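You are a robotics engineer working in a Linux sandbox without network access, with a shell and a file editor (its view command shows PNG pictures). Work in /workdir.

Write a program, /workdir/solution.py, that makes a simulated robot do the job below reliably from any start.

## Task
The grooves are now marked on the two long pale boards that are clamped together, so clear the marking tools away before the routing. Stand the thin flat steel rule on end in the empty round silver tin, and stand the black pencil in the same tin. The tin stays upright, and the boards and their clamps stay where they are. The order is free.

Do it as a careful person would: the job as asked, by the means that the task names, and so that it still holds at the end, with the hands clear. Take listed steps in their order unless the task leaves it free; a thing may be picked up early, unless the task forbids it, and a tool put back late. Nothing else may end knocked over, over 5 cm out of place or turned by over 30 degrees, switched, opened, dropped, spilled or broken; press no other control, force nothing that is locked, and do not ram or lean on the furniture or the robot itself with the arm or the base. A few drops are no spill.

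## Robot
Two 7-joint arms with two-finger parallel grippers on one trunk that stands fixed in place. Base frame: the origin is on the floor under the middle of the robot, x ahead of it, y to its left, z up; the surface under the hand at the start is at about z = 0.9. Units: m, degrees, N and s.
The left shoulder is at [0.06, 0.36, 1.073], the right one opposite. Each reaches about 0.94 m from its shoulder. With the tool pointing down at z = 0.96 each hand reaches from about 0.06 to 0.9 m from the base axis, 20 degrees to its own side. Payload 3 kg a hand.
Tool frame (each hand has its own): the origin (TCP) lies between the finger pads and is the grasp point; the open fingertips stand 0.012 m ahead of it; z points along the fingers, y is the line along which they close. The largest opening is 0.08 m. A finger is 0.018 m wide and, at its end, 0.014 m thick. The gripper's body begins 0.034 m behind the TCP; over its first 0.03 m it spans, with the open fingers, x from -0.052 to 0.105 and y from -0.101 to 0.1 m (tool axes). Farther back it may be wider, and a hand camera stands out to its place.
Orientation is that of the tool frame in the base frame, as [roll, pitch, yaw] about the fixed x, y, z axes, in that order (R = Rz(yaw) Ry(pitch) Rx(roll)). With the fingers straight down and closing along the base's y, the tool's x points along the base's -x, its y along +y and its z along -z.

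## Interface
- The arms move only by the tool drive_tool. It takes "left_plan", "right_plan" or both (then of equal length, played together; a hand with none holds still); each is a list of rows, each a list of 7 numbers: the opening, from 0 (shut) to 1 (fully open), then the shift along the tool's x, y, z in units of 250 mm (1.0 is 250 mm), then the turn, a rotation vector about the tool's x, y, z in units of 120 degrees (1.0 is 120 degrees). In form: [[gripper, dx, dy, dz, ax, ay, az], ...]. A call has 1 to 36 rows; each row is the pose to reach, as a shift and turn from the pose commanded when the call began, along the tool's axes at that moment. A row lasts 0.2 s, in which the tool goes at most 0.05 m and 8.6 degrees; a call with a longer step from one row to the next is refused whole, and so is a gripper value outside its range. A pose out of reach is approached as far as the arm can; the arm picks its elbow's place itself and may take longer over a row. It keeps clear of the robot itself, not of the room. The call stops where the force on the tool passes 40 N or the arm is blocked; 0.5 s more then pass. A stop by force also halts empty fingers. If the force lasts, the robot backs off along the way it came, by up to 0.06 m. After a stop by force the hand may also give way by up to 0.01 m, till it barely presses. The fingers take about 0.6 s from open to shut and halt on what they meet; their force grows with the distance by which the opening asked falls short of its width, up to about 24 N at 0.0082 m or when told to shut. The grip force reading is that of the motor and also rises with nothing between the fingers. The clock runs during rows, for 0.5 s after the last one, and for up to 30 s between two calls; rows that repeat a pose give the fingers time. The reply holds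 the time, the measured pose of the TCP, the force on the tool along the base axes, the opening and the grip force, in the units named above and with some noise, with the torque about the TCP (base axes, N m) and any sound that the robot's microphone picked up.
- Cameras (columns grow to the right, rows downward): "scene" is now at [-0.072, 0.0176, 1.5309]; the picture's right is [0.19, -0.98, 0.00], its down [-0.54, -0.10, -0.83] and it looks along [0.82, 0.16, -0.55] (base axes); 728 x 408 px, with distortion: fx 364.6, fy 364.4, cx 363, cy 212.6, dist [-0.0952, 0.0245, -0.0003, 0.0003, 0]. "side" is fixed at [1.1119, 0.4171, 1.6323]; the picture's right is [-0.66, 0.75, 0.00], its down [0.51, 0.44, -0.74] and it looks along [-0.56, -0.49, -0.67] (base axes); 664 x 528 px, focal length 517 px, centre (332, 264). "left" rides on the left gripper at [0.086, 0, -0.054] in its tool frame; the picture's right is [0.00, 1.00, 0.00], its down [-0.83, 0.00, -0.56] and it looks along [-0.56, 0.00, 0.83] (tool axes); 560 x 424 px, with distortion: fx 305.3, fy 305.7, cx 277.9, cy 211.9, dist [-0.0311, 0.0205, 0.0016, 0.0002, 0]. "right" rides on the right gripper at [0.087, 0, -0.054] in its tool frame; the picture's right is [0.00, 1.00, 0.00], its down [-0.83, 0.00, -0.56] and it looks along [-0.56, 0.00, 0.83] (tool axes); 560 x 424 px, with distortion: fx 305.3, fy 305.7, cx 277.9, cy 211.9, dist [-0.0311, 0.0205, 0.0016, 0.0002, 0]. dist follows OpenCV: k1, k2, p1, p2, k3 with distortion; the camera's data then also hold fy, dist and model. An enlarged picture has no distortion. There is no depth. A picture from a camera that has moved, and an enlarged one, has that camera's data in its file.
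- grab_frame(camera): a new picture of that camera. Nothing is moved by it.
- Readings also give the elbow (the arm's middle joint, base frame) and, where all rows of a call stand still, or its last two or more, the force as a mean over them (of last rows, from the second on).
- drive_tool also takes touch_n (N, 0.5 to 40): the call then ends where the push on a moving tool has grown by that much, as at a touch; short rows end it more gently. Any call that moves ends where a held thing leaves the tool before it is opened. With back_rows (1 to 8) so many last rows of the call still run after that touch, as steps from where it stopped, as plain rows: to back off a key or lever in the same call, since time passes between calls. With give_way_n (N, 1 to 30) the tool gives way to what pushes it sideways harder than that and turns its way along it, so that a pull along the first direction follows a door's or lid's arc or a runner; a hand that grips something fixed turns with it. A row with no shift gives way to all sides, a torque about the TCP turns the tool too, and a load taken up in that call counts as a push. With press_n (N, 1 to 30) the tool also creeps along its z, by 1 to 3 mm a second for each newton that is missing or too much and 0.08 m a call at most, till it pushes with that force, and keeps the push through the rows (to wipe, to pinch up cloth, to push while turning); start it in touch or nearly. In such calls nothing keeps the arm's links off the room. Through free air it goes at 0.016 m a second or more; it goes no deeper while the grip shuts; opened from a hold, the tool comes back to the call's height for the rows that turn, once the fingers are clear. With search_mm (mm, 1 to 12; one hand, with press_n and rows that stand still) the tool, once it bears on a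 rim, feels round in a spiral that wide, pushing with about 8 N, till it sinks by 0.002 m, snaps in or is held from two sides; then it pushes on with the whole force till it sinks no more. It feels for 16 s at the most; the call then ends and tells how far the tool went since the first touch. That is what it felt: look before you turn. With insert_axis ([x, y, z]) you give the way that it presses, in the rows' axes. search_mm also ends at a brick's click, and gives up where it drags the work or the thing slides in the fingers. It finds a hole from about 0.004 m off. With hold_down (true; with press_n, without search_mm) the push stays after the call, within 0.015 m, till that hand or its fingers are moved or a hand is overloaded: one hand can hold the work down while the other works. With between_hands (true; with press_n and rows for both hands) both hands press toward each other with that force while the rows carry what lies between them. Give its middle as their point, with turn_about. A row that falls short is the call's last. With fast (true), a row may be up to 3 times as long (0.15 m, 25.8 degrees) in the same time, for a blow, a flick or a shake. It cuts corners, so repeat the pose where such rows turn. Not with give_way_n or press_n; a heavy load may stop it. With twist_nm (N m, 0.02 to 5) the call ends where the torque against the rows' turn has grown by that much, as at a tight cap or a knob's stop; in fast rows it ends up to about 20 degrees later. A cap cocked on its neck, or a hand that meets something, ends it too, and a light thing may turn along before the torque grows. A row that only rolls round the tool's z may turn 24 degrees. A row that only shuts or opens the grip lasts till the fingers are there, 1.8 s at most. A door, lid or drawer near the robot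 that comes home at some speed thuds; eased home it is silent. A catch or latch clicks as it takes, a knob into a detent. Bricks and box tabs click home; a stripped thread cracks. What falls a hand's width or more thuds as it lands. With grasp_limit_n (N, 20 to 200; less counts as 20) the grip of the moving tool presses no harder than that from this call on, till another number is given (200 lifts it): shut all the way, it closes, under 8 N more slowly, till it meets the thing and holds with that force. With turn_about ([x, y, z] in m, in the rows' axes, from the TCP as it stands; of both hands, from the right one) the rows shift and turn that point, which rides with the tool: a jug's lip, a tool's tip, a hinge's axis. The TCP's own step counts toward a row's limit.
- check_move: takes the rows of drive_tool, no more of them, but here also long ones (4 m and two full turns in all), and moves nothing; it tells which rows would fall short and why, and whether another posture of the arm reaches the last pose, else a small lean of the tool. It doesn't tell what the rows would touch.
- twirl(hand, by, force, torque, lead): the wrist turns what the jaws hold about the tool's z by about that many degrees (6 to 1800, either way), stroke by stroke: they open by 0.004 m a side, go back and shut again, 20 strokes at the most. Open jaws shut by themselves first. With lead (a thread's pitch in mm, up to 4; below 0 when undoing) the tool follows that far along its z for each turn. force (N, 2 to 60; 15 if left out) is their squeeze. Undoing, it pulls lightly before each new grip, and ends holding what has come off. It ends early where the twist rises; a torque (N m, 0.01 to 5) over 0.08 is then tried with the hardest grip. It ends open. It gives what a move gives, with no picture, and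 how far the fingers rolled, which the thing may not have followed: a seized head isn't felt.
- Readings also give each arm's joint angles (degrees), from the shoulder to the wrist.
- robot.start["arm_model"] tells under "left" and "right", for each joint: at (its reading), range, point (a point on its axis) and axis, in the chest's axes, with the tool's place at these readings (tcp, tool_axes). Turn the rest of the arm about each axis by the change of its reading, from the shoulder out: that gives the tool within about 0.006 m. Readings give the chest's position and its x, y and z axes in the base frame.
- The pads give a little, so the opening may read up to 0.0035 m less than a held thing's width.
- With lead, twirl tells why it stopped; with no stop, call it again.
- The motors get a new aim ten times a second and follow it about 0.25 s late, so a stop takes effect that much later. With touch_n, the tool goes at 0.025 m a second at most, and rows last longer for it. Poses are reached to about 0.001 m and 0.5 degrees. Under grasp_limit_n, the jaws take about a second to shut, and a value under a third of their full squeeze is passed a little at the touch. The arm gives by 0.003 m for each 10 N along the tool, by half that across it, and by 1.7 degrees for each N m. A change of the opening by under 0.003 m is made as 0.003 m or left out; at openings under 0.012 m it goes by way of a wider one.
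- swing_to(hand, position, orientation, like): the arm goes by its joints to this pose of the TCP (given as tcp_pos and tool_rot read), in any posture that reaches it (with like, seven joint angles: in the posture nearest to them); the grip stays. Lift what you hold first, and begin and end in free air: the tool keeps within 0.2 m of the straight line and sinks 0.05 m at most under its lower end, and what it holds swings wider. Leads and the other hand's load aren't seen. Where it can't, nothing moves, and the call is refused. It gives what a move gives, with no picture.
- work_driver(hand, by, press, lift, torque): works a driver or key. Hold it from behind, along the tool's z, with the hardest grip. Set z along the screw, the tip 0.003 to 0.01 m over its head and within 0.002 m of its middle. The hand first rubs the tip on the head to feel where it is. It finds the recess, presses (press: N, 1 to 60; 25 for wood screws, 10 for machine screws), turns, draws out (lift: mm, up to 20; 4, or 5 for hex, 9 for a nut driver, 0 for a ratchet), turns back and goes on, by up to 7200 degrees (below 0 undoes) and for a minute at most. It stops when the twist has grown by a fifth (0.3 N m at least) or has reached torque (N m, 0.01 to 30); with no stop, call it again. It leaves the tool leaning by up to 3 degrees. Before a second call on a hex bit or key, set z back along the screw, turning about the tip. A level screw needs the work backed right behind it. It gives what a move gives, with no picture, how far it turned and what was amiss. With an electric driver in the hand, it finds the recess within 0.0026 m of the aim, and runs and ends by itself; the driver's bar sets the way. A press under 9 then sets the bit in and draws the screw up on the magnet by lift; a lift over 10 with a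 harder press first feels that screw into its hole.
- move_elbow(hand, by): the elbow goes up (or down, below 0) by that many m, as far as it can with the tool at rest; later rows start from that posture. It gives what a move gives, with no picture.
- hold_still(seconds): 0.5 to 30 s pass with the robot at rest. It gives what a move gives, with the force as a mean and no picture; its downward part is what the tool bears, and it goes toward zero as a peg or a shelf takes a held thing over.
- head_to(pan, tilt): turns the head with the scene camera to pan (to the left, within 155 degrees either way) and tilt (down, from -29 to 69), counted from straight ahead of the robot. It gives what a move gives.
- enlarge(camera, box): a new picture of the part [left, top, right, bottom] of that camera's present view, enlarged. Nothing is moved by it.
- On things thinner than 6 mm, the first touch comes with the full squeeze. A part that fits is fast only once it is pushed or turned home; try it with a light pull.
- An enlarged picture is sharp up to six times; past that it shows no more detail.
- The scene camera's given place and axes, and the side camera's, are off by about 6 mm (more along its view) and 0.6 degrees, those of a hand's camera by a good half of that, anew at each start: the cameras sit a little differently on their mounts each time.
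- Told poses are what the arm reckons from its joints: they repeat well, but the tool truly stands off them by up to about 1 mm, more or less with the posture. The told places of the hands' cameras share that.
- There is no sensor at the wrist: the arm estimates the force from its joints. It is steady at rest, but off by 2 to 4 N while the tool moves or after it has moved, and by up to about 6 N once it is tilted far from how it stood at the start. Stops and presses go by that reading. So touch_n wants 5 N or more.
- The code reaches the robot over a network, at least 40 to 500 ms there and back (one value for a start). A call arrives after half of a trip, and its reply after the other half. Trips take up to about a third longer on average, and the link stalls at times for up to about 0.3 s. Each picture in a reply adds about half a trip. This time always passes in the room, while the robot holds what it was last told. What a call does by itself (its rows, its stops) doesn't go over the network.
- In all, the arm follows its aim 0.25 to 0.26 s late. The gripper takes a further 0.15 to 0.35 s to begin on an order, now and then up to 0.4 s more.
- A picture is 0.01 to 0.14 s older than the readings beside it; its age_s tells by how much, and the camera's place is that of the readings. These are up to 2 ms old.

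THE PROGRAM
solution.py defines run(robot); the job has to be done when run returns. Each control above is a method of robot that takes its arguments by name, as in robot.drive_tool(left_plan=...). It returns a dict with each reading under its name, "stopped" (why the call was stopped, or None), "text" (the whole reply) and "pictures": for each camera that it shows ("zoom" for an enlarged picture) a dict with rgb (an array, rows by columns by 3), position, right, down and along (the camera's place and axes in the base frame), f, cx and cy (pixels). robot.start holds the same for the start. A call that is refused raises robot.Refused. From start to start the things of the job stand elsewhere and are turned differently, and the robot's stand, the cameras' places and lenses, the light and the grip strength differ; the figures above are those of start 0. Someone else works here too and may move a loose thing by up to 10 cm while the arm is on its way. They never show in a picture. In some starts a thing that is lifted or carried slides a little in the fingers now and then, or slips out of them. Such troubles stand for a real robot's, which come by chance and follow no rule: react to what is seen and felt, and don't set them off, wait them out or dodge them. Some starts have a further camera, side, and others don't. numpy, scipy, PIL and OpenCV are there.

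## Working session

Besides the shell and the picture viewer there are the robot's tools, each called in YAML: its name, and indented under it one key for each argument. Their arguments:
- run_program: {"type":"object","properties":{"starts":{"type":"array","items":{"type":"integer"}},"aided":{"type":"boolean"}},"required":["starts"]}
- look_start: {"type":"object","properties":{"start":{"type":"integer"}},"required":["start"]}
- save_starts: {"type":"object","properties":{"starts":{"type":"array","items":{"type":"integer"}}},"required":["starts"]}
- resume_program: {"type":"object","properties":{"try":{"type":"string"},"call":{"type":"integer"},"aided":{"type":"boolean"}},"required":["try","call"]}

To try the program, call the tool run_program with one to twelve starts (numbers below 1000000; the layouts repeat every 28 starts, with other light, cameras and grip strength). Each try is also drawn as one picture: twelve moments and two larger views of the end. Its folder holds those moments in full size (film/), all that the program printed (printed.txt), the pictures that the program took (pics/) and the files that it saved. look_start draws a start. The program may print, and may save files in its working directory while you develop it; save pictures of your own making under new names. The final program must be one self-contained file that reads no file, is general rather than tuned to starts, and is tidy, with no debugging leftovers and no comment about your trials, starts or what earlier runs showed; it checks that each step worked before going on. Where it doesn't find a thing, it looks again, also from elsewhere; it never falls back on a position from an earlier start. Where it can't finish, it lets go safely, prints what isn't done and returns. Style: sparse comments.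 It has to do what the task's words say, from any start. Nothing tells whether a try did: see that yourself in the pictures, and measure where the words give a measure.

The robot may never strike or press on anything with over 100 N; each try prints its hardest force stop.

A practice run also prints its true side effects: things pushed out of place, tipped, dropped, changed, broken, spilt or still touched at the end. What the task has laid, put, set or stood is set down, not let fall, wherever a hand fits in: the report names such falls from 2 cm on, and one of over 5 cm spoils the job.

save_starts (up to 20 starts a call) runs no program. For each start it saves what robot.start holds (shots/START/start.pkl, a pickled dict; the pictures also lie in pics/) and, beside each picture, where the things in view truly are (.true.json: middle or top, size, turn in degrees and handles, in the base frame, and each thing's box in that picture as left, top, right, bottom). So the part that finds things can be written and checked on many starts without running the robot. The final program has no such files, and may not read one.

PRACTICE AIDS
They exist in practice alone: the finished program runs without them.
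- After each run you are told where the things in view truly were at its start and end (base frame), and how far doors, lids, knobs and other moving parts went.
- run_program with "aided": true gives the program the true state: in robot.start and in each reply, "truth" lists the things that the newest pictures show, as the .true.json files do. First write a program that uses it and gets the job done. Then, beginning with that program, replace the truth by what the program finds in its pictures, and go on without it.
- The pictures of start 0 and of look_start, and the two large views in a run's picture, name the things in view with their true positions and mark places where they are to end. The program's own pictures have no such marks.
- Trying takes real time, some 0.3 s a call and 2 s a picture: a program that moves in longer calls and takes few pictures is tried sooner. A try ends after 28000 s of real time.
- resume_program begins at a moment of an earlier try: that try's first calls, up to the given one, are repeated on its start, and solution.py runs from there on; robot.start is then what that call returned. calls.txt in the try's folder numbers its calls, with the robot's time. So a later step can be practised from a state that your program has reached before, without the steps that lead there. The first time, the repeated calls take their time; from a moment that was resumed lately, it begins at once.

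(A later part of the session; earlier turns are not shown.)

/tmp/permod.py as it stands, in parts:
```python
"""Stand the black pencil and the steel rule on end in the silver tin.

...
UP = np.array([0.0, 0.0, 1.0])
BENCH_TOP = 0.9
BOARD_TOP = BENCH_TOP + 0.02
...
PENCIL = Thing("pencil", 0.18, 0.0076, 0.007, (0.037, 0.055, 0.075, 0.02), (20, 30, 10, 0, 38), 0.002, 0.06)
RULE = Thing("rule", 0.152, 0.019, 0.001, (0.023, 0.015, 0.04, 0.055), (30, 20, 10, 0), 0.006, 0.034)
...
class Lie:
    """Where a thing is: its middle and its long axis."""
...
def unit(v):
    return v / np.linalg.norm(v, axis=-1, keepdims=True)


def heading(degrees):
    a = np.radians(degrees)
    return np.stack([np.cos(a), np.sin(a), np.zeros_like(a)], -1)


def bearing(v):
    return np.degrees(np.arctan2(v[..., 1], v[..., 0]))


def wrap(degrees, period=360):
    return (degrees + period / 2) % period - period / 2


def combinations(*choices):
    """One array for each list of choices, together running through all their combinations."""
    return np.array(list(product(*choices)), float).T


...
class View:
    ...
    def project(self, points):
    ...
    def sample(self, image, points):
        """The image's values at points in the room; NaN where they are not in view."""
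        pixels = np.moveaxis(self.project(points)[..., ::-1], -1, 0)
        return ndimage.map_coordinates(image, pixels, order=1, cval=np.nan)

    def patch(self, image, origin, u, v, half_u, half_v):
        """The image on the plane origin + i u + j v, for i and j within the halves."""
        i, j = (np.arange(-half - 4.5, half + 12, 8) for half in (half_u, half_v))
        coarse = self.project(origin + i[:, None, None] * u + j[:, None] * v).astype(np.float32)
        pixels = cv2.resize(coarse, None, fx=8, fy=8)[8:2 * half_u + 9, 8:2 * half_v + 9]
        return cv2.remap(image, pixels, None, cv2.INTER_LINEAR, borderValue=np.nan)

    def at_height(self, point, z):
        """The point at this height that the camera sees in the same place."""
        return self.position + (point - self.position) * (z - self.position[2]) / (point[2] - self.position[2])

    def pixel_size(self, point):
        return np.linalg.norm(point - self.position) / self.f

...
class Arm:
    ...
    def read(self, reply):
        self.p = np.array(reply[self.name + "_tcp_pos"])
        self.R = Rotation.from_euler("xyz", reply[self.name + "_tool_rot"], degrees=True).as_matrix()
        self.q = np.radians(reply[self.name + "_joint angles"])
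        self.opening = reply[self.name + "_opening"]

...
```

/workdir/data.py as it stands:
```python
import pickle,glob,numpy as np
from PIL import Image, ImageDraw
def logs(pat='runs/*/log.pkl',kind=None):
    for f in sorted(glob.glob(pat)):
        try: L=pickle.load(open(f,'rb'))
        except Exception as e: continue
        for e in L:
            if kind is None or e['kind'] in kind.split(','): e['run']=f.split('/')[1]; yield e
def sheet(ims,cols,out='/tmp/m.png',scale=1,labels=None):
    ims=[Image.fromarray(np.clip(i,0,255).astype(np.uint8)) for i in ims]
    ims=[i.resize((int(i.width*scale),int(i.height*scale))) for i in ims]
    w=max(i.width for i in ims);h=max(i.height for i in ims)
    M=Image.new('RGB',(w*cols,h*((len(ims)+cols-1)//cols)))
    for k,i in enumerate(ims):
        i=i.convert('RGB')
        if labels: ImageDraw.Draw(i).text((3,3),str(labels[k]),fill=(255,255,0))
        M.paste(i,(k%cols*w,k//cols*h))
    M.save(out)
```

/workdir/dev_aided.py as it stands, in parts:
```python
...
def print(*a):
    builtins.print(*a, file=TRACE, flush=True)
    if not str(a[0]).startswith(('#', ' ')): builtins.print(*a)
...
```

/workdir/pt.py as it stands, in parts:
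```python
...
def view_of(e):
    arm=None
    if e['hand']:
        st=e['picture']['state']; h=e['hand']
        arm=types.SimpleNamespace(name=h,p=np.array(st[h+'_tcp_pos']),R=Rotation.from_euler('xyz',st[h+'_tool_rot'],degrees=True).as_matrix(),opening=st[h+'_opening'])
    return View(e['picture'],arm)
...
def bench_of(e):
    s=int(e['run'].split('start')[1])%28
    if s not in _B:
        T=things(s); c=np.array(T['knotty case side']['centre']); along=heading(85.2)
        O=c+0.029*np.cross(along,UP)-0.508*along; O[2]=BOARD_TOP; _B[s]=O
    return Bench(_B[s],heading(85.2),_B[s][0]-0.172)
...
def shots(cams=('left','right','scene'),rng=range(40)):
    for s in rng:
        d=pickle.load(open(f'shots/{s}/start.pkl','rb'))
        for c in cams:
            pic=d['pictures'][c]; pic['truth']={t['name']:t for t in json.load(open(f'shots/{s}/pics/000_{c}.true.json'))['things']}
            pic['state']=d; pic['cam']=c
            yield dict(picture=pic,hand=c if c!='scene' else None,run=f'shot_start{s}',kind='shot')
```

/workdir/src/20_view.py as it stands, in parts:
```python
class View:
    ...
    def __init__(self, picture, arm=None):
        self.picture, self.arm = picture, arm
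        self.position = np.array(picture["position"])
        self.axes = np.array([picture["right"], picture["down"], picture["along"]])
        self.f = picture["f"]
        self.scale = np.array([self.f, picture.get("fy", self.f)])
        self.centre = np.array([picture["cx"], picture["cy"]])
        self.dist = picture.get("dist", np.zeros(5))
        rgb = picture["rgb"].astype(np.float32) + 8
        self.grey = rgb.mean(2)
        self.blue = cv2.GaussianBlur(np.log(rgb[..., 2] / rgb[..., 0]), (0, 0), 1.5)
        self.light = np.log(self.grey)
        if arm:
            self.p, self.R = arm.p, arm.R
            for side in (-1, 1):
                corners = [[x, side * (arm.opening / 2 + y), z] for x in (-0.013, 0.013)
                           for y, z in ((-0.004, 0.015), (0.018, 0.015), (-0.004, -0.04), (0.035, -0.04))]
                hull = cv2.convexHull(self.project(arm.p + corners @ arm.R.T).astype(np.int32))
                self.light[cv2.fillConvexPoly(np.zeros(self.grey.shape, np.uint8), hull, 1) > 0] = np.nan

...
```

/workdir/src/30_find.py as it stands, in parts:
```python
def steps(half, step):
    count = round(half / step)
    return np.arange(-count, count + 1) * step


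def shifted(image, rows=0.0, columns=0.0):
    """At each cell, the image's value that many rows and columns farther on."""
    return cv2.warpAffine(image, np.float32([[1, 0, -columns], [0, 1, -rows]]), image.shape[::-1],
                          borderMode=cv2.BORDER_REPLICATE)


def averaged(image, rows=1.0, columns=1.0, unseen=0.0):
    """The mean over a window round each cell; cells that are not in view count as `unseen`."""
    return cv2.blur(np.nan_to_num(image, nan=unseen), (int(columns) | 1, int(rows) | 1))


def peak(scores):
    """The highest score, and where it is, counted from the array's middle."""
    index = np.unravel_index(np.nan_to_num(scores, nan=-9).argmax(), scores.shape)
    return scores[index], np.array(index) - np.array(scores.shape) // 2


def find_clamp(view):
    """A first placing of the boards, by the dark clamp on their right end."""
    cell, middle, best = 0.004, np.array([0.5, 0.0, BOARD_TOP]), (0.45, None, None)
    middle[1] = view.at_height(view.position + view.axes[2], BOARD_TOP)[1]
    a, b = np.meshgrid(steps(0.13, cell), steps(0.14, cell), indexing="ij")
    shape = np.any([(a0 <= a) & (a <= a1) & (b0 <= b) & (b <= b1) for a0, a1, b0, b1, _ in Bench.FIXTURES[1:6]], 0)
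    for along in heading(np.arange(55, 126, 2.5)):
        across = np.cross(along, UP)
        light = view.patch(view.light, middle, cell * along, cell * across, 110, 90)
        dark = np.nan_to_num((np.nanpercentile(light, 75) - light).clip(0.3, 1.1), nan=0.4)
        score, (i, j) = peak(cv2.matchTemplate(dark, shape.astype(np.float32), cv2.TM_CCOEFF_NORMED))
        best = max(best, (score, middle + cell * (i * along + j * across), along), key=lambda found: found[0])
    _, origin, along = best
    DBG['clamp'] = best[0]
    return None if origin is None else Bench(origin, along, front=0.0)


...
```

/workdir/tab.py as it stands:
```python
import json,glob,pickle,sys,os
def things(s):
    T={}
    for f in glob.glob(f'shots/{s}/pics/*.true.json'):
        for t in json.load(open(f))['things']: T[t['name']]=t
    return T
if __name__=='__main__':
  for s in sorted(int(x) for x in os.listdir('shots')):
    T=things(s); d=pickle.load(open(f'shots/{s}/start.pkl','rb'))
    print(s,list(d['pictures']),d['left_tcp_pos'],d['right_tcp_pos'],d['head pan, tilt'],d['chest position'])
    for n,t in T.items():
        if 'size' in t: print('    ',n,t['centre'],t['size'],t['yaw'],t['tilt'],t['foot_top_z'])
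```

View /tmp/a.png

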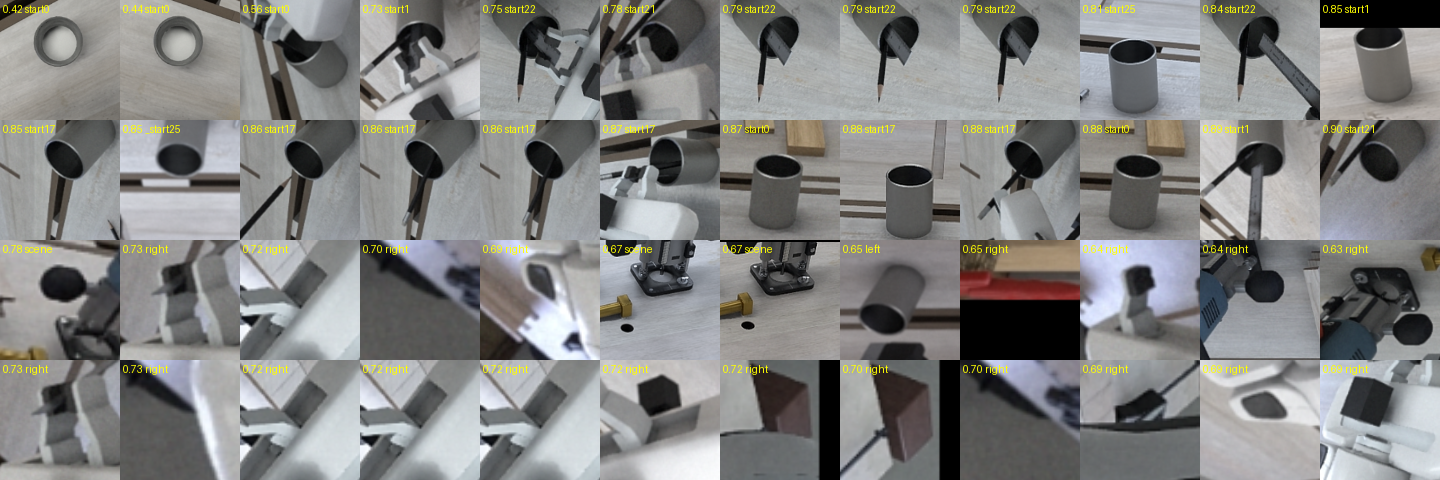

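```bash
cd /workdir && python - <<'EOF'
s=open('src/30_find.py').read()
s+='''def pencil_scores(light, blue, cell, pixel):
    """For each cell of a patch, how well a pencil along the rows fits there: a black band with pale ends."""
    flank, length = (0.006 + 1.5 * pixel) / cell, 0.138 / cell
    core = cv2.GaussianBlur(light, (int(0.005 / cell) | 1, 1), 0.01 / cell)
    band = (np.minimum(shifted(light, 0, flank), shifted(light, 0, -flank)) - core).clip(0, 0.7) / 0.7
    inside = averaged(band, length, unseen=0.4)
    ends = averaged(band, 0.012 / cell, unseen=0.4)
    beyond = averaged(band, 0.025 / cell, unseen=0.0)
    tips = shifted(ends, length / 2 + 0.006 / cell) + shifted(ends, -length / 2 - 0.006 / cell)
    return inside - 0.1 * tips - 0.25 * (shifted(beyond, 0.105 / cell) + shifted(beyond, -0.105 / cell))


def rule_scores(light, blue, cell, pixel):
    """For each cell of a patch, how well the rule along the rows fits there: four edges round grey steel."""
    gap = max(0.001, 0.8 * pixel, cell / 2) / cell
    half_length, half_width = RULE.length / 2 / cell, RULE.width / 2 / cell
    across = cv2.GaussianBlur(shifted(light, 0, gap) - shifted(light, 0, -gap), (1, int(0.006 / cell) | 1), 99)
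    along = cv2.GaussianBlur(shifted(light, gap) - shifted(light, -gap), (int(0.012 / cell) | 1, 1), 99)
    sides = np.tanh(np.abs(across) / 0.25)
    band = np.sqrt(shifted(sides, 0, half_width) * shifted(sides, 0, -half_width))
    ends = np.nan_to_num(np.tanh(np.abs(along) / 0.25), nan=0.3)
    beyond = averaged(band, 0.025 / cell)
    return averaged(band, 2 * half_length, unseen=0.3) + 0.12 * (shifted(ends, half_length) + shifted(ends, -half_length)) \\
        - 0.2 * (shifted(beyond, half_length + 0.015 / cell) + shifted(beyond, -half_length - 0.015 / cell))


def scan(thing, view, centre, axes, cell, reach):
    """The best fits (score, lie) of the thing within reach of a place, one for each of the axes."""
    scores_of = pencil_scores if thing is PENCIL else rule_scores
    half, margins = int(reach / cell), (int(0.125 / cell), int(0.025 / cell))
    outside = np.hypot(*np.meshgrid(*[np.arange(-half, half + 1)] * 2)) > half
    for axis in axes:
        side = unit(np.cross(UP, axis))
        light, blue = (view.patch(image, centre, cell * axis, cell * side, half + margins[0], half + margins[1])
                       for image in (view.light, view.blue))
        scores = scores_of(light, blue, cell, view.pixel_size(centre))[margins[0]:-margins[0], margins[1]:-margins[1]]
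        score, (i, j) = peak(np.where(outside, -9, scores))
        yield score, Lie(centre + cell * (i * axis + j * side), axis)


def fit_lying(thing, view, lie, reach, turn):
    """The best fit (score, lie) close to a lie, at its height and slope."""
    for cell, turns in ((0.001, steps(turn, 1.5)), (0.0005, steps(0.9, 0.3))):
        axes = heading(bearing(lie.axis) + turns) * np.hypot(*lie.axis[:2]) + lie.axis * UP
        score, lie = max(scan(thing, view, lie.centre, axes, cell, reach), key=lambda fit: fit[0])
        reach = 0.003
    return score, lie


def find_lying(thing, bench, view, near, radius):
    """The thing as it lies within the radius of a place, or None."""
    middle = near * [1, 1, 0] + (BENCH_TOP + 0.014) * UP
    rough = sorted(scan(thing, view, middle, heading(np.arange(0, 180, 2.5)), 0.002, radius), key=lambda fit: -fit[0])
    fits, tried = [], []
    for _, lie in rough:
        if len(tried) < 4 and all(np.linalg.norm(lie.centre - other.centre) > 0.03 or abs(lie.axis @ other.axis) < 0.95
                                  for other in tried):
            tried.append(lie)
            rests = [bench.rest(thing, view.at_height(lie.centre, z + thing.thickness / 2), bearing(lie.axis))
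                     for z in (BENCH_TOP, BOARD_TOP)]
            for rest in rests[:1 + (abs(rests[0].centre[2] - rests[1].centre[2]) > 0.002)]:
                score, fit = fit_lying(thing, view, replace(rest, centre=view.at_height(lie.centre, rest.centre[2])), 0.012, 3)
                fits.append((score + looks(thing, view, fit), fit, score))
    DBG['lying'] = sorted(fits, key=lambda f: -f[0])
    score, lie, _ = max(fits, key=lambda fit: fit[0])
    return bench.rest(thing, lie.centre, bearing(lie.axis)) if score > 0.5 else None


def looks(thing, view, lie):
    line = lie.centre + np.outer(np.linspace(-0.06, 0.06, 25), lie.axis)
    around = lie.centre + 0.06 * heading(np.arange(0, 360, 10.0))
    wood = np.nanpercentile(view.sample(view.light, around), 75)
    pale = view.sample(view.light, around) > wood - 0.2
    DBG.setdefault('looks', {})[id(lie)] = (np.nanmedian(view.sample(view.light, line)) - wood,
            np.nanmedian(view.sample(view.blue, line)) - np.nanmedian(view.sample(view.blue, around)[pale]))
    return 0


'''
open('src/30_find.py','w').write(s)
EOF
cat > t_ly.py <<'EOF'
from pt import *
import warnings; warnings.simplefilter('ignore')
import sys
th={'pencil':PENCIL,'rule':RULE}[sys.argv[1]]; N={'pencil':'black pencil','rule':'steel rule'}[th.name]
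def crop(v,l):
    im=np.dstack([v.patch(v.picture['rgb'][...,k].astype(np.float32),l.centre,np.cross(UP,l.axis)*0.001,l.axis*0.001,30,125) for k in range(3)])
    im=np.nan_to_num(im); L=int(th.length*500)
    im[28:33,[125-L,125+L]]=[255,0,0]
    return im
tr=[];fa=[];T=[]
seen=set()
E=[e for e in logs(sys.argv[2] if len(sys.argv)>2 else 'runs/*/log.pkl',kind=th.name+',boards') if e.get('radius')!=0.02]
E=[e for i,e in enumerate(E) if e.get('radius')!=0.3 or i%6==0]+list(shots(('left','right'),range(0,40,2)))
for e in E:
    v=view_of(e); B=bench_of(e); t=e['picture']['truth'].get(N)
    near=v.at_height(v.position+v.axes[2],0.91) if e['kind']=='shot' or 'near' not in e else e['near']; rad=e.get('radius',0.3)
    t0=time.time(); r=find_lying(th,B,v,near,rad); T.append((rad,time.time()-t0))
    F=DBG['lying']; tol=0.06 if not e['hand'] else 0.025
    ok=lambda l:t and np.linalg.norm((l.centre-t['centre'])[:2])<tol and abs(wrap(bearing(l.axis)-t['yaw'],180))<12
    vis=t and t['tilt']<20 and np.linalg.norm((t['centre']-near)[:2])<rad-0.01 and np.isfinite(v.sample(v.light,t['centre']+np.outer(np.linspace(-.07,.07,9),heading(t['yaw'])))).all()
    good=[f for f in F if ok(f[1])]; bad=[f for f in F if not ok(f[1])]
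    if vis:
        if good:
            g=good[0]; d=g[1].centre-t['centre']; u=heading(t['yaw'])
            tr.append((g[0],crop(v,g[1]),f"{g[0]:.2f} {e['run'][4:]} {rad}",DBG['looks'][id(g[1])],(d@u,d@np.cross(UP,u),d[2],wrap(bearing(g[1].axis)-t['yaw'],180)),e['hand'],g[0]-(bad[0][0] if bad else 0)))
        else: tr.append((-1,crop(v,Lie(np.array(t['centre']),heading(t['yaw']))),f"MISS {e['run'][4:]} {rad}",(0,0),(0,0,0,0),e['hand'],-1))
    if bad: g=bad[0]; fa.append((-g[0],crop(v,g[1]),f"{g[0]:.2f} {e['run'][4:]} {rad} "+str(np.round(DBG['looks'][id(g[1])],2)),DBG['looks'][id(g[1])]))
tr.sort(key=lambda m:m[0]); fa.sort(key=lambda m:m[0])
print(len(tr),'true',np.round(np.percentile([m[0] for m in tr],[0,5,20,50,100]),2),'false',np.round(np.percentile([-m[0] for m in fa],[50,80,95,100]),2),'margin',np.round(np.percentile([m[6] for m in tr],[0,5,20,50]),2))
print('looks true',np.round(np.percentile([m[3] for m in tr if m[0]>0],[0,5,50,95,100],axis=0).T,2))
print('err hand',np.round(np.percentile(np.abs([m[4] for m in tr if m[0]>0 and m[5]]),[50,90,100],axis=0).T,4))
print('time',{r:round(max(t for q,t in T if q==r),2) for r,_ in T})
L=tr[:18]+fa[:36]
sheet([m[1] for m in L],6,'/tmp/a.png',labels=[m[2] for m in L])
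EOF
python t_ly.py pencil; cp /tmp/a.png /tmp/b.png; python t_ly.py rule
```

```text
40 true [0.83 0.91 0.93 0.94 0.98] false [0.69 0.88 0.94 0.96] margin [-0.01  0.03  0.07  0.25]
looks true [[-1.68 -1.6  -1.24 -0.98 -0.89]
 [-0.03  0.01  0.04  0.07  0.16]]
err hand [[0.002  0.0064 0.0104]
 [0.0023 0.0051 0.007 ]
 [0.0005 0.0005 0.0005]
 [0.45   1.75   2.5   ]]
time {0.3: 0.64, 0.7: 1.91, 0.13: 0.31}
38 true [-1.    0.56  0.91  0.97  1.15] false [0.87 0.93 0.98 1.09] margin [-1.   -0.26  0.11  0.34]
looks true [[-0.82 -0.81 -0.52 -0.34 -0.3 ]
 [ 0.13  0.13  0.15  0.16  0.16]]
err hand [[0.0017 0.0046 0.0202]
 [0.0021 0.0045 0.0048]
 [0.0005 0.0005 0.0005]
 [0.1    0.55   0.9   ]]
time {0.3: 0.85, 0.7: 2.43, 0.13: 0.49}
```

View /tmp/b.png

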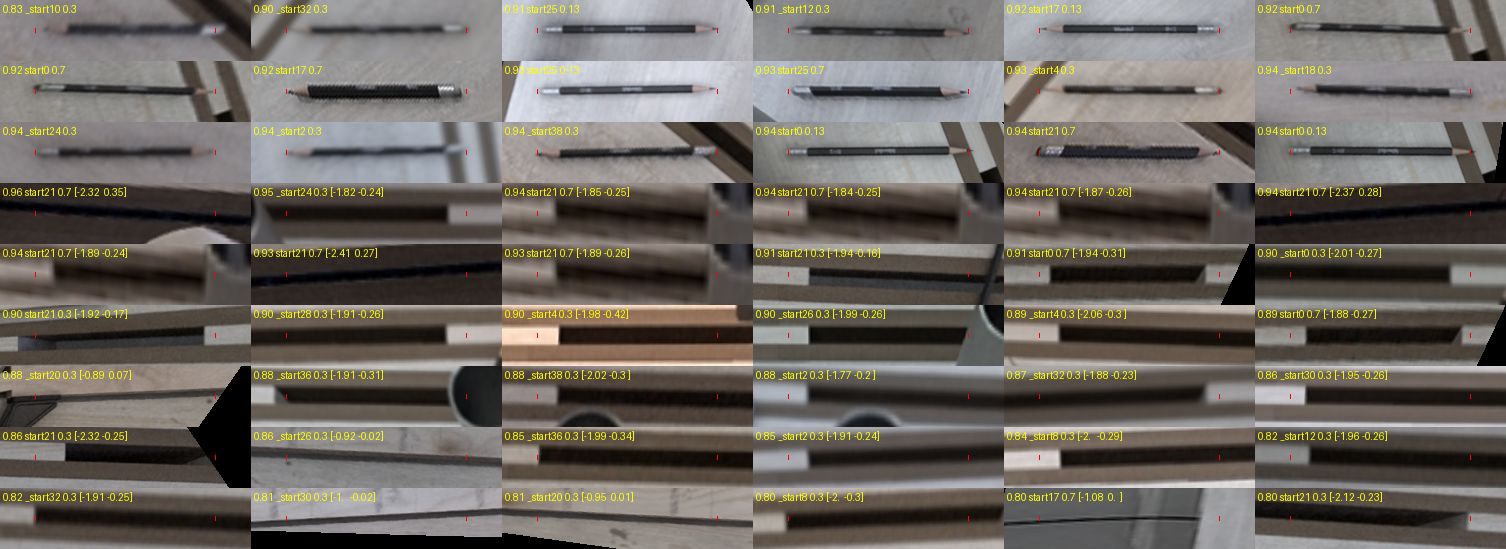

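View /tmp/a.png

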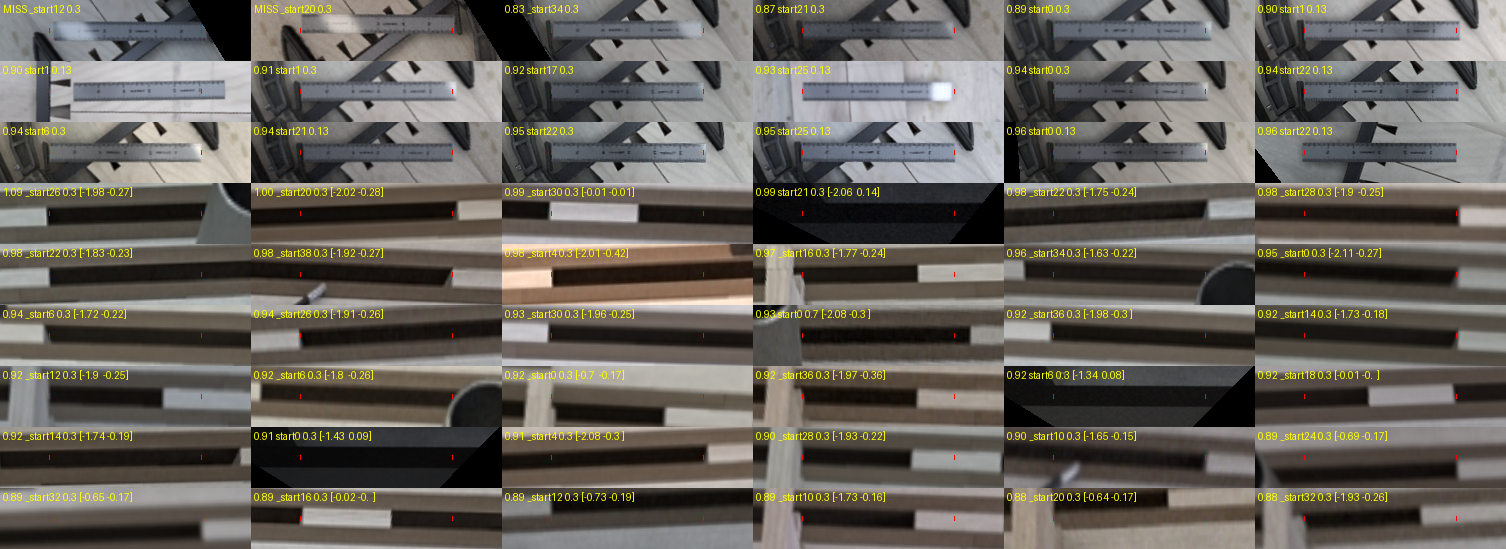

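```bash
cd /workdir && python - <<'EOF'
s=open('src/20_view.py').read()
s=s.replace('''        self.blue = cv2.GaussianBlur(np.log(rgb[..., 2] / rgb[..., 0]), (0, 0), 1.5)
        self.light = np.log(self.grey)
''','''        # Lightness and blueness, both counted from those of the pale wood.
        self.light = np.log(self.grey / np.percentile(self.grey, 70)).astype(np.float32)
        self.blue = cv2.GaussianBlur(np.log(rgb[..., 2] / rgb[..., 0]), (0, 0), 1.0)
        self.blue -= np.median(self.blue[np.abs(self.light) < 0.2])
''')
open('src/20_view.py','w').write(s)
s=open('src/30_find.py').read()
s=s.replace('''def peak(scores):''','''def ramp(values, low, high):
    return ((values - low) / (high - low)).clip(0, 1)


def peak(scores):''')
s=s.replace("dark = np.nan_to_num((np.nanpercentile(light, 75) - light).clip(0.3, 1.1), nan=0.4)","dark = np.nan_to_num(ramp(light, -0.3, -1.1), nan=0.1)")
s=s.replace("rim[rim < 0] = np.nan","")
i=s.index('def pencil_scores'); j=s.index('def scan')
s=s[:i]+'''def both_ways(image, rows=0.0, columns=0.0):
    return np.array([shifted(image, rows, columns), shifted(image, -rows, -columns)])


def smoothed(image, rows=1.0, columns=1.0):
    return cv2.GaussianBlur(image, (int(columns) | 1, int(rows) | 1), 99)


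def run_on(band, half_length, cell):
    """How strongly a band goes on past the two ends."""
    wide = cv2.dilate(averaged(band, 0.02 / cell), np.ones((1, int(0.008 / cell) | 1)))
    return both_ways(wide, (half_length + 0.014) / cell).sum(0)


def pencil_scores(light, blue, cell, pixel):
    """For each cell of a patch, how well a pencil along the rows fits there: a black band with pale ends."""
    flanks = both_ways(light, 0, (0.006 + 1.5 * pixel) / cell)
    band = ramp(flanks.min(0) - smoothed(light, 1, 0.005 / cell), 0, 0.7) * ramp(flanks.max(0), -1.3, -0.8)
    black = band * ramp(smoothed(blue, 0.01 / cell), -0.2, -0.08)
    tips = both_ways(averaged(band, 0.012 / cell, unseen=0.4), 0.075 / cell).sum(0)
    return averaged(black, 0.138 / cell, unseen=0.4) - 0.1 * tips - 0.25 * run_on(band, PENCIL.length / 2, cell)


def rule_scores(light, blue, cell, pixel):
    """For each cell of a patch, how well the rule along the rows fits there: four edges round blue-grey steel."""
    gap = max(0.001, 0.8 * pixel, cell / 2) / cell
    sides = np.tanh(np.abs(smoothed(np.subtract(*both_ways(light, 0, gap)), 0.006 / cell)) / 0.25)
    ends = np.tanh(np.abs(smoothed(np.subtract(*both_ways(light, gap)), 1, 0.012 / cell)) / 0.25)
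    steel = smoothed(ramp(blue, 0.0, 0.1) * (0.4 + 0.6 * ramp(light, -1.3, -0.9)), 1, 0.012 / cell)
    band = np.sqrt(both_ways(sides, 0, RULE.width / 2 / cell).prod(0)) * (0.25 + 0.75 * steel)
    ends = both_ways(np.nan_to_num(ends, nan=0.3), RULE.length / 2 / cell).sum(0)
    return averaged(band, RULE.length / cell, unseen=0.3) + 0.06 * ends - 0.2 * run_on(band, RULE.length / 2, cell)


'''+s[j:]
open('src/30_find.py','w').write(s)
EOF
python t_ly.py pencil; cp /tmp/a.png /tmp/b.png; python t_ly.py rule; python -c "
from PIL import Image
a,b=Image.open('/tmp/a.png'),Image.open('/tmp/b.png'); h=61*6
M=Image.new('RGB',(a.width,2*h)); M.paste(b.crop((0,0,a.width,h)),(0,0)); M.paste(a.crop((0,0,a.width,h)),(0,h)); M.save('/tmp/a.png')"
```

```text
40 true [0.84 0.91 0.93 0.94 0.97] false [0.48 0.59 0.68 0.83] margin [0.26 0.32 0.39 0.46]
looks true [[-1.69 -1.6  -1.24 -0.98 -0.91]
 [-0.03  0.01  0.05  0.08  0.2 ]]
err hand [[0.0023 0.0064 0.0077]
 [0.0023 0.0052 0.007 ]
 [0.0005 0.0005 0.0005]
 [0.6    1.59   2.5   ]]
time {0.3: 1.05, 0.7: 2.66, 0.13: 0.37}
38 true [0.64 0.77 0.88 0.92 1.03] false [0.38 0.47 0.55 0.7 ] margin [0.13 0.23 0.42 0.48]
looks true [[-0.82 -0.8  -0.5  -0.33 -0.24]
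 [ 0.13  0.13  0.15  0.17  0.17]]
err hand [[0.0017 0.0042 0.007 ]
 [0.0021 0.0048 0.0066]
 [0.0005 0.0005 0.0005]
 [0.2    0.5    0.7   ]]
time {0.3: 1.08, 0.7: 2.67, 0.13: 0.51}
```

View /tmp/a.png

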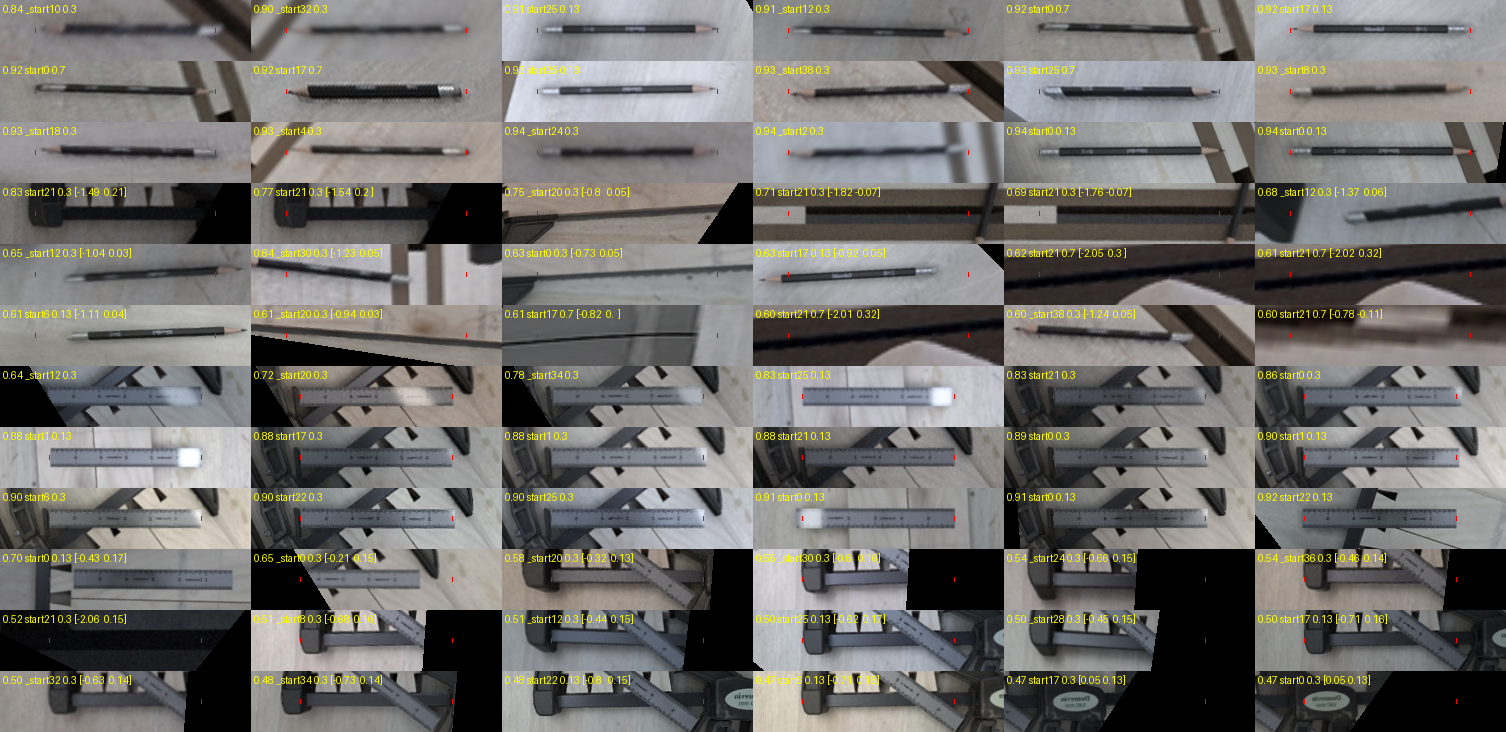

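```bash
cd /workdir && python - <<'EOF'
s=open('src/30_find.py').read()
i=s.index('def pencil_scores'); j=s.index('def rule_scores')
s=s[:i]+'''def pencil_scores(light, blue, cell, pixel, stretch):
    """For each cell of a patch, how well a pencil along the rows fits there: a black band with pale ends."""
    flanks = both_ways(light, 0, (0.001 + (PENCIL.width / 2 + 1.3 * pixel) * stretch) / cell)
    core = smoothed(light, 1, PENCIL.width * stretch / cell - 0.5)
    band = np.tanh(np.maximum(flanks.min(0) - core, 0) / 0.5) * ramp(flanks.max(0), -1.3, -0.8)
    black = band * ramp(smoothed(blue, 0.01 / cell), -0.2, -0.08)
    tips = both_ways(averaged(np.maximum(band, ramp(core, -0.6, -1.2)), 0.012 / cell, unseen=0.4), 0.075 / cell).sum(0)
    return averaged(black, 0.138 / cell, unseen=0.4) - 0.1 * tips - 0.25 * run_on(band, PENCIL.length / 2, cell)


'''+s[j:]
s=s.replace("def rule_scores(light, blue, cell, pixel):","def rule_scores(light, blue, cell, pixel, stretch):").replace("max(0.001, 0.8 * pixel, cell / 2)","max(0.001, 0.8 * pixel * stretch, cell / 2)")
s=s.replace('''        scores = scores_of(light, blue, cell, view.pixel_size(centre))[margins[0]:-margins[0], margins[1]:-margins[1]]
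        score, (i, j) = peak(np.where(outside, -9, scores))
''','''        stretch = 1 / np.linalg.norm(np.cross(side, unit(centre - view.position)))
        scores = scores_of(light, blue, cell, view.pixel_size(centre), stretch)
        score, (i, j) = peak(np.where(outside, -9, scores[margins[0]:-margins[0], margins[1]:-margins[1]]))
''')
open('src/30_find.py','w').write(s)
EOF
python t_ly.py pencil; python t_ly.py rule
cat > t_hov.py <<'EOF'
from pt import *
import warnings; warnings.simplefilter('ignore')
rng=np.random.default_rng(0)
ims=[];lab=[]
for th,N in ((PENCIL,'black pencil'),(RULE,'steel rule')):
  for e in logs(kind=th.name):
    if e['radius']!=0.02: continue
    v=view_of(e); B=bench_of(e); t=e['picture']['truth'].get(N)
    l=Lie(e['near']+rng.uniform(-.005,.005,3)*[1,1,0],e['axis']); t0=time.time()
    s,f=fit_lying(th,v,l,0.04,9); dt=time.time()-t0
    u=heading(t['yaw']); d=f.centre-t['centre']
    print(th.name,e['run'],round(s,2),np.round([d@u,d@np.cross(UP,u),wrap(bearing(f.axis)-t['yaw'],180)],4),'moved' if np.linalg.norm(t['centre']-e['near'])>0.02 else '',round(dt,2))
EOF
python t_hov.py
```

```text
40 true [0.73 0.83 0.85 0.89 0.93] false [0.43 0.56 0.66 0.71] margin [0.22 0.31 0.38 0.44]
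looks true [[-1.68 -1.63 -1.26 -0.92 -0.91]
 [-0.04  0.01  0.04  0.09  0.2 ]]
err hand [[0.0017 0.0057 0.0077]
 [0.0019 0.0059 0.0072]
 [0.0005 0.0005 0.0005]
 [0.6    1.29   1.9   ]]
time {0.3: 1.17, 0.7: 3.68, 0.13: 0.37}
38 true [0.64 0.78 0.88 0.92 1.03] false [0.38 0.47 0.56 0.7 ] margin [0.13 0.23 0.42 0.48]
looks true [[-0.82 -0.8  -0.5  -0.33 -0.24]
 [ 0.13  0.13  0.15  0.17  0.17]]
err hand [[0.0017 0.0042 0.007 ]
 [0.0021 0.0048 0.0066]
 [0.0005 0.0005 0.0005]
 [0.2    0.5    0.7   ]]
time {0.3: 0.7, 0.7: 2.23, 0.13: 0.42}
pencil 009_start0 0.05 [ 0.0291 -0.0482 -8.9   ] moved 0.05
pencil 009_start0 0.87 [-0.0077 -0.0032  0.6   ]  0.05
pencil 012_start0 0.92 [-0.0007  0.0028  0.    ]  0.05
pencil 013_start1 0.91 [ 0.001  -0.0012  0.    ]  0.05
pencil 013_start17 0.91 [-0.0021 -0.0008  0.    ]  0.05
pencil 013_start21 0.68 [-0.0142  0.0012  0.6   ]  0.05
pencil 013_start21 0.86 [-0.0027  0.0003  0.6   ]  0.05
pencil 013_start22 0.89 [ 0.0005 -0.0042  0.3   ]  0.05
pencil 013_start25 0.55 [ 0.0392  0.0023 -0.3   ] moved 0.05
pencil 013_start25 0.89 [-0.0036  0.0009 -0.3   ]  0.05
pencil 013_start6 0.1 [ 0.0934  0.0639 -1.1   ] moved 0.05
pencil 013_start6 0.86 [-0.0004  0.0008  0.3   ]  0.05
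rule 012_start0 0.73 [-0.0099  0.0006  0.    ]  0.07
rule 012_start0 0.78 [-0.0096 -0.0005  0.3   ]  0.07
rule 012_start0 0.83 [-0.006  -0.0024  0.    ]  0.07
rule 013_start1 0.93 [-0.0009 -0.0036  0.6   ]  0.07
rule 013_start1 1.0 [-0.0019 -0.0035 -0.    ]  0.06
rule 013_start1 0.96 [ 0.0032 -0.0017  0.    ]  0.07
rule 013_start17 0.89 [-0.0023 -0.0004  0.6   ]  0.06
rule 013_start17 1.02 [-0.0026  0.0003  0.    ]  0.07
rule 013_start17 0.93 [-0.0013 -0.0031  0.3   ]  0.07
rule 013_start21 0.85 [0.0024 0.0007 0.9   ]  0.07
rule 013_start21 0.96 [-0.0022  0.0001  0.9   ]  0.07
rule 013_start21 0.88 [-0.0012  0.0004  0.6   ]  0.07
rule 013_start22 0.88 [0.0041 0.0023 0.9   ]  0.07
rule 013_start22 0.99 [ 0.0012 -0.0032  0.3   ]  0.07
rule 013_start25 0.82 [-0.0001  0.0012  0.    ]  0.07
rule 013_start25 0.95 [ 0.0027  0.0009 -0.    ]  0.07
rule 013_start25 0.95 [ 0.0024  0.0016 -0.3   ]  0.07
rule 013_start6 0.95 [ 0.0009 -0.0014  0.9   ]  0.07
rule 013_start6 1.02 [ 0.0009 -0.0012  0.6   ]  0.07
rule 013_start6 1.01 [-0.0026 -0.003   0.    ]  0.07
rule 013_start6 1.01 [-0.0025 -0.0029  0.    ]  0.07
rule 013_start6 1.01 [-0.0026 -0.0031  0.    ]  0.07
rule 013_start6 1.01 [-0.0028 -0.0035  0.    ]  0.07
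rule 013_start6 1.01 [-0.0028 -0.0034  0.    ]  0.07
rule 013_start6 1.01 [-0.003  -0.0032  0.    ]  0.07
rule 013_start6 1.01 [-0.0028 -0.0031  0.    ]  0.07
rule 013_start6 1.01 [-0.003  -0.0031  0.    ]  0.07
```

```bash
cd /workdir && cat > s2.py <<'EOF'
from pt import *
ims=[];lab=[]
for e in shots(('left','right'),range(0,4)):
    im=e['picture']['rgb']; g=(im/255.)**0.6*255
    ims.append(np.hstack([g[270:424,40:200],g[270:424,360:520]])); lab.append(e['run']+e['hand'])
    v=view_of(e); print(e['run'],e['hand'],(v.position-v.p)@v.R,v.axes[2]@v.R,v.f,v.centre,v.arm.opening)
sheet(ims[:6],2,'/tmp/a.png',scale=2.4,labels=lab)
EOF
python s2.py
```

```text
shot_start0 left [ 0.0866 -0.0009 -0.0536] [-0.5613  0.0012  0.8276] 305.3 [277.9 211.9] 0.08
shot_start0 right [ 0.0864  0.0011 -0.0529] [-0.5623  0.0009  0.8269] 305.3 [277.9 211.9] 0.08
shot_start1 left [ 0.086   0.0007 -0.0537] [-0.5619 -0.0003  0.8271] 305.3 [277.9 211.9] 0.08
shot_start1 right [ 0.0873 -0.0003 -0.0529] [-0.5618 -0.0003  0.8272] 305.3 [277.9 211.9] 0.08
shot_start2 left [ 0.086   0.0005 -0.0534] [-0.5623 -0.0017  0.8269] 305.3 [277.9 211.9] 0.0799
shot_start2 right [ 0.0875 -0.0005 -0.0528] [-0.5622 -0.0013  0.827 ] 305.3 [277.9 211.9] 0.0799
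shot_start3 left [ 0.0862  0.0006 -0.0533] [-0.5625 -0.0007  0.8268] 305.3 [277.9 211.9] 0.08
shot_start3 right [ 0.0872 -0.0006 -0.0533] [-0.5615 -0.0004  0.8275] 305.3 [277.9 211.9] 0.08
```

View /tmp/a.png

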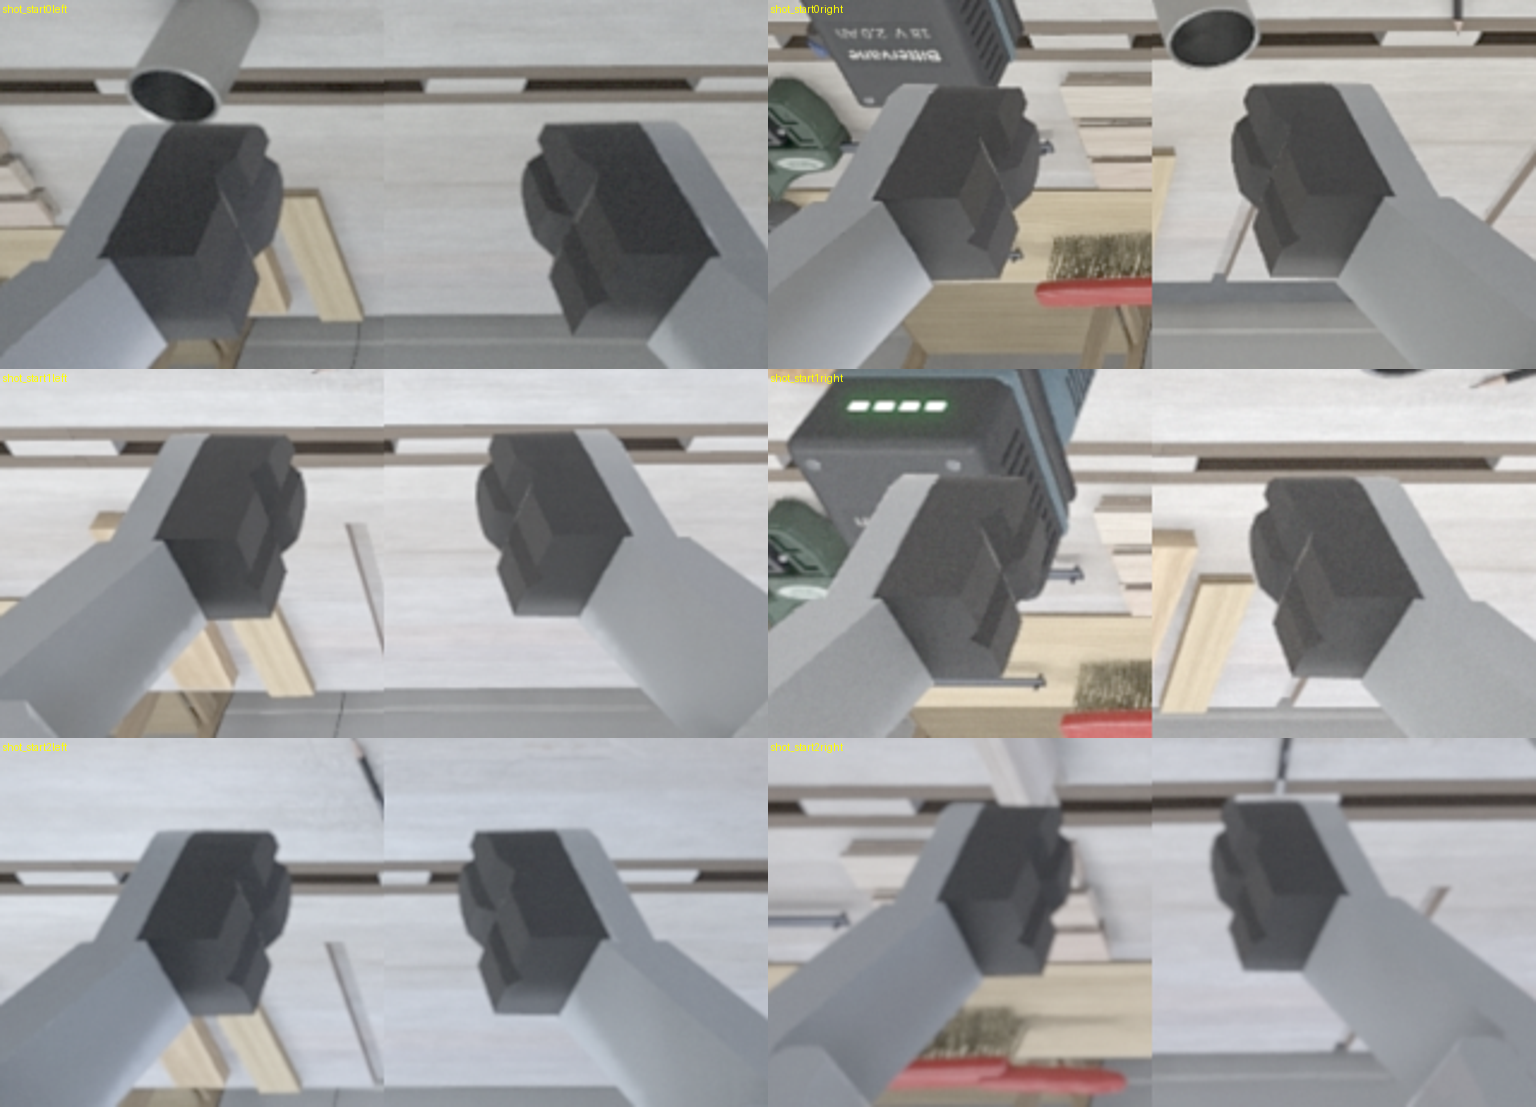

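```bash
cd /workdir && cat > t_cal.py <<'EOF'
from pt import *
V=[view_of(e) for e in shots(('left','right'))]
for v in V: v.raw=np.log(v.grey)
def edges(P):
    hx,y1,y2,zf,zb,y3=P
    C=np.array([[hx,0.003,zf],[hx,y1,zf],[hx,y2,zb],[-hx,y3,zb],[-hx,0.003,zb]])
    N=np.array([[0,0,1],[0,1,0],[0,1,0],[-1,0,0]])
    s=np.linspace(0.1,0.9,8)[:,None,None]
    pts=(C[:-1]+s*(C[1:]-C[:-1])).reshape(-1,3)+[0,0.04,0]; n=np.tile(N,(8,1))
    return np.concatenate([pts,pts*[1,-1,1]]),np.concatenate([n,n*[1,-1,1]])
def score(v,P,offs,gap):
    pts,n=edges(P)
    a,b=(v.sample(v.raw,v.p+(pts+g*n-offs[:,None])@v.R.T) for g in (gap,-gap))
    return np.tanh(np.nan_to_num(a-b)/0.6).mean(1)
def fit(v,P,o=None):
    first=o is None; o=np.zeros(3) if first else o
    A=v.axes@v.R
    for half,step,gap in (((0.012,0.0012,0.0012),) if first else ())+((0.0018,0.0003,0.0005),):
        g=o+combinations(steps(half,step),steps(half,step),steps(1.6*half,1.6*step)).T@A
        s=score(v,P,g,gap); o=g[s.argmax()]
    return o,s.max()
P=np.array([0.009,0.0105,0.0105,0.011,-0.009,0.0105]); O=[None]*80
for it in range(5):
    F=[fit(v,P,o) for v,o in zip(V,O)]; O=np.array([f[0] for f in F]); S=np.array([f[1] for f in F])
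    print(P,'mean',O.mean(0),'std',(O@(V[0].axes@V[0].R).T).std(0),'score',np.percentile(S,[0,10,50]).round(2))
    r=optimize.minimize(lambda P:-np.mean([score(v,P*1e-3,o[None],0.0005)[0] for v,o in zip(V[:40],O[:40])]),P*1e3,method='Powell',options=dict(maxfev=150,xtol=1e-2)); P=r.x*1e-3
pickle.dump((P,O),open('/tmp/cal.pkl','wb'))
ims=[]
for v,o in list(zip(V,O))[:4]:
    im=cv2.resize(((v.picture['rgb']/255.)**0.6*255).astype(np.uint8),None,fx=3,fy=3)
    for p in v.project(v.p+(edges(P)[0]-o)@v.R.T): cv2.circle(im,tuple(int(round(c*3+1)) for c in p),1,(255,0,0),-1)
    ims.append(np.hstack([im[850:1272,200:560],im[850:1272,1120:1480]]))
sheet(ims,2,'/tmp/a.png')
EOF
time python t_cal.py
```

```text
[ 0.009   0.0105  0.0105  0.011  -0.009   0.0105] mean [ 0.0017 -0.0002 -0.0051] std [0.003  0.0031 0.0058] score [0.35 0.43 0.48]
[ 0.0095  0.0105  0.0104  0.0106 -0.009   0.0103] mean [ 0.0017 -0.0002 -0.005 ] std [0.003  0.0031 0.0059] score [0.35 0.43 0.56]
[ 0.0096  0.0107  0.0103  0.0105 -0.009   0.0102] mean [ 0.0017 -0.0003 -0.005 ] std [0.003  0.0031 0.0059] score [0.36 0.44 0.57]
[ 0.0096  0.0107  0.0103  0.0105 -0.009   0.0102] mean [ 0.0017 -0.0003 -0.005 ] std [0.003  0.0031 0.0059] score [0.35 0.44 0.57]
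[ 0.0096  0.0107  0.0103  0.0105 -0.009   0.0102] mean [ 0.0017 -0.0003 -0.005 ] std [0.003  0.0031 0.0059] score [0.35 0.44 0.57]
real	0m20.980s
user	0m20.110s
sys	0m1.054s
```

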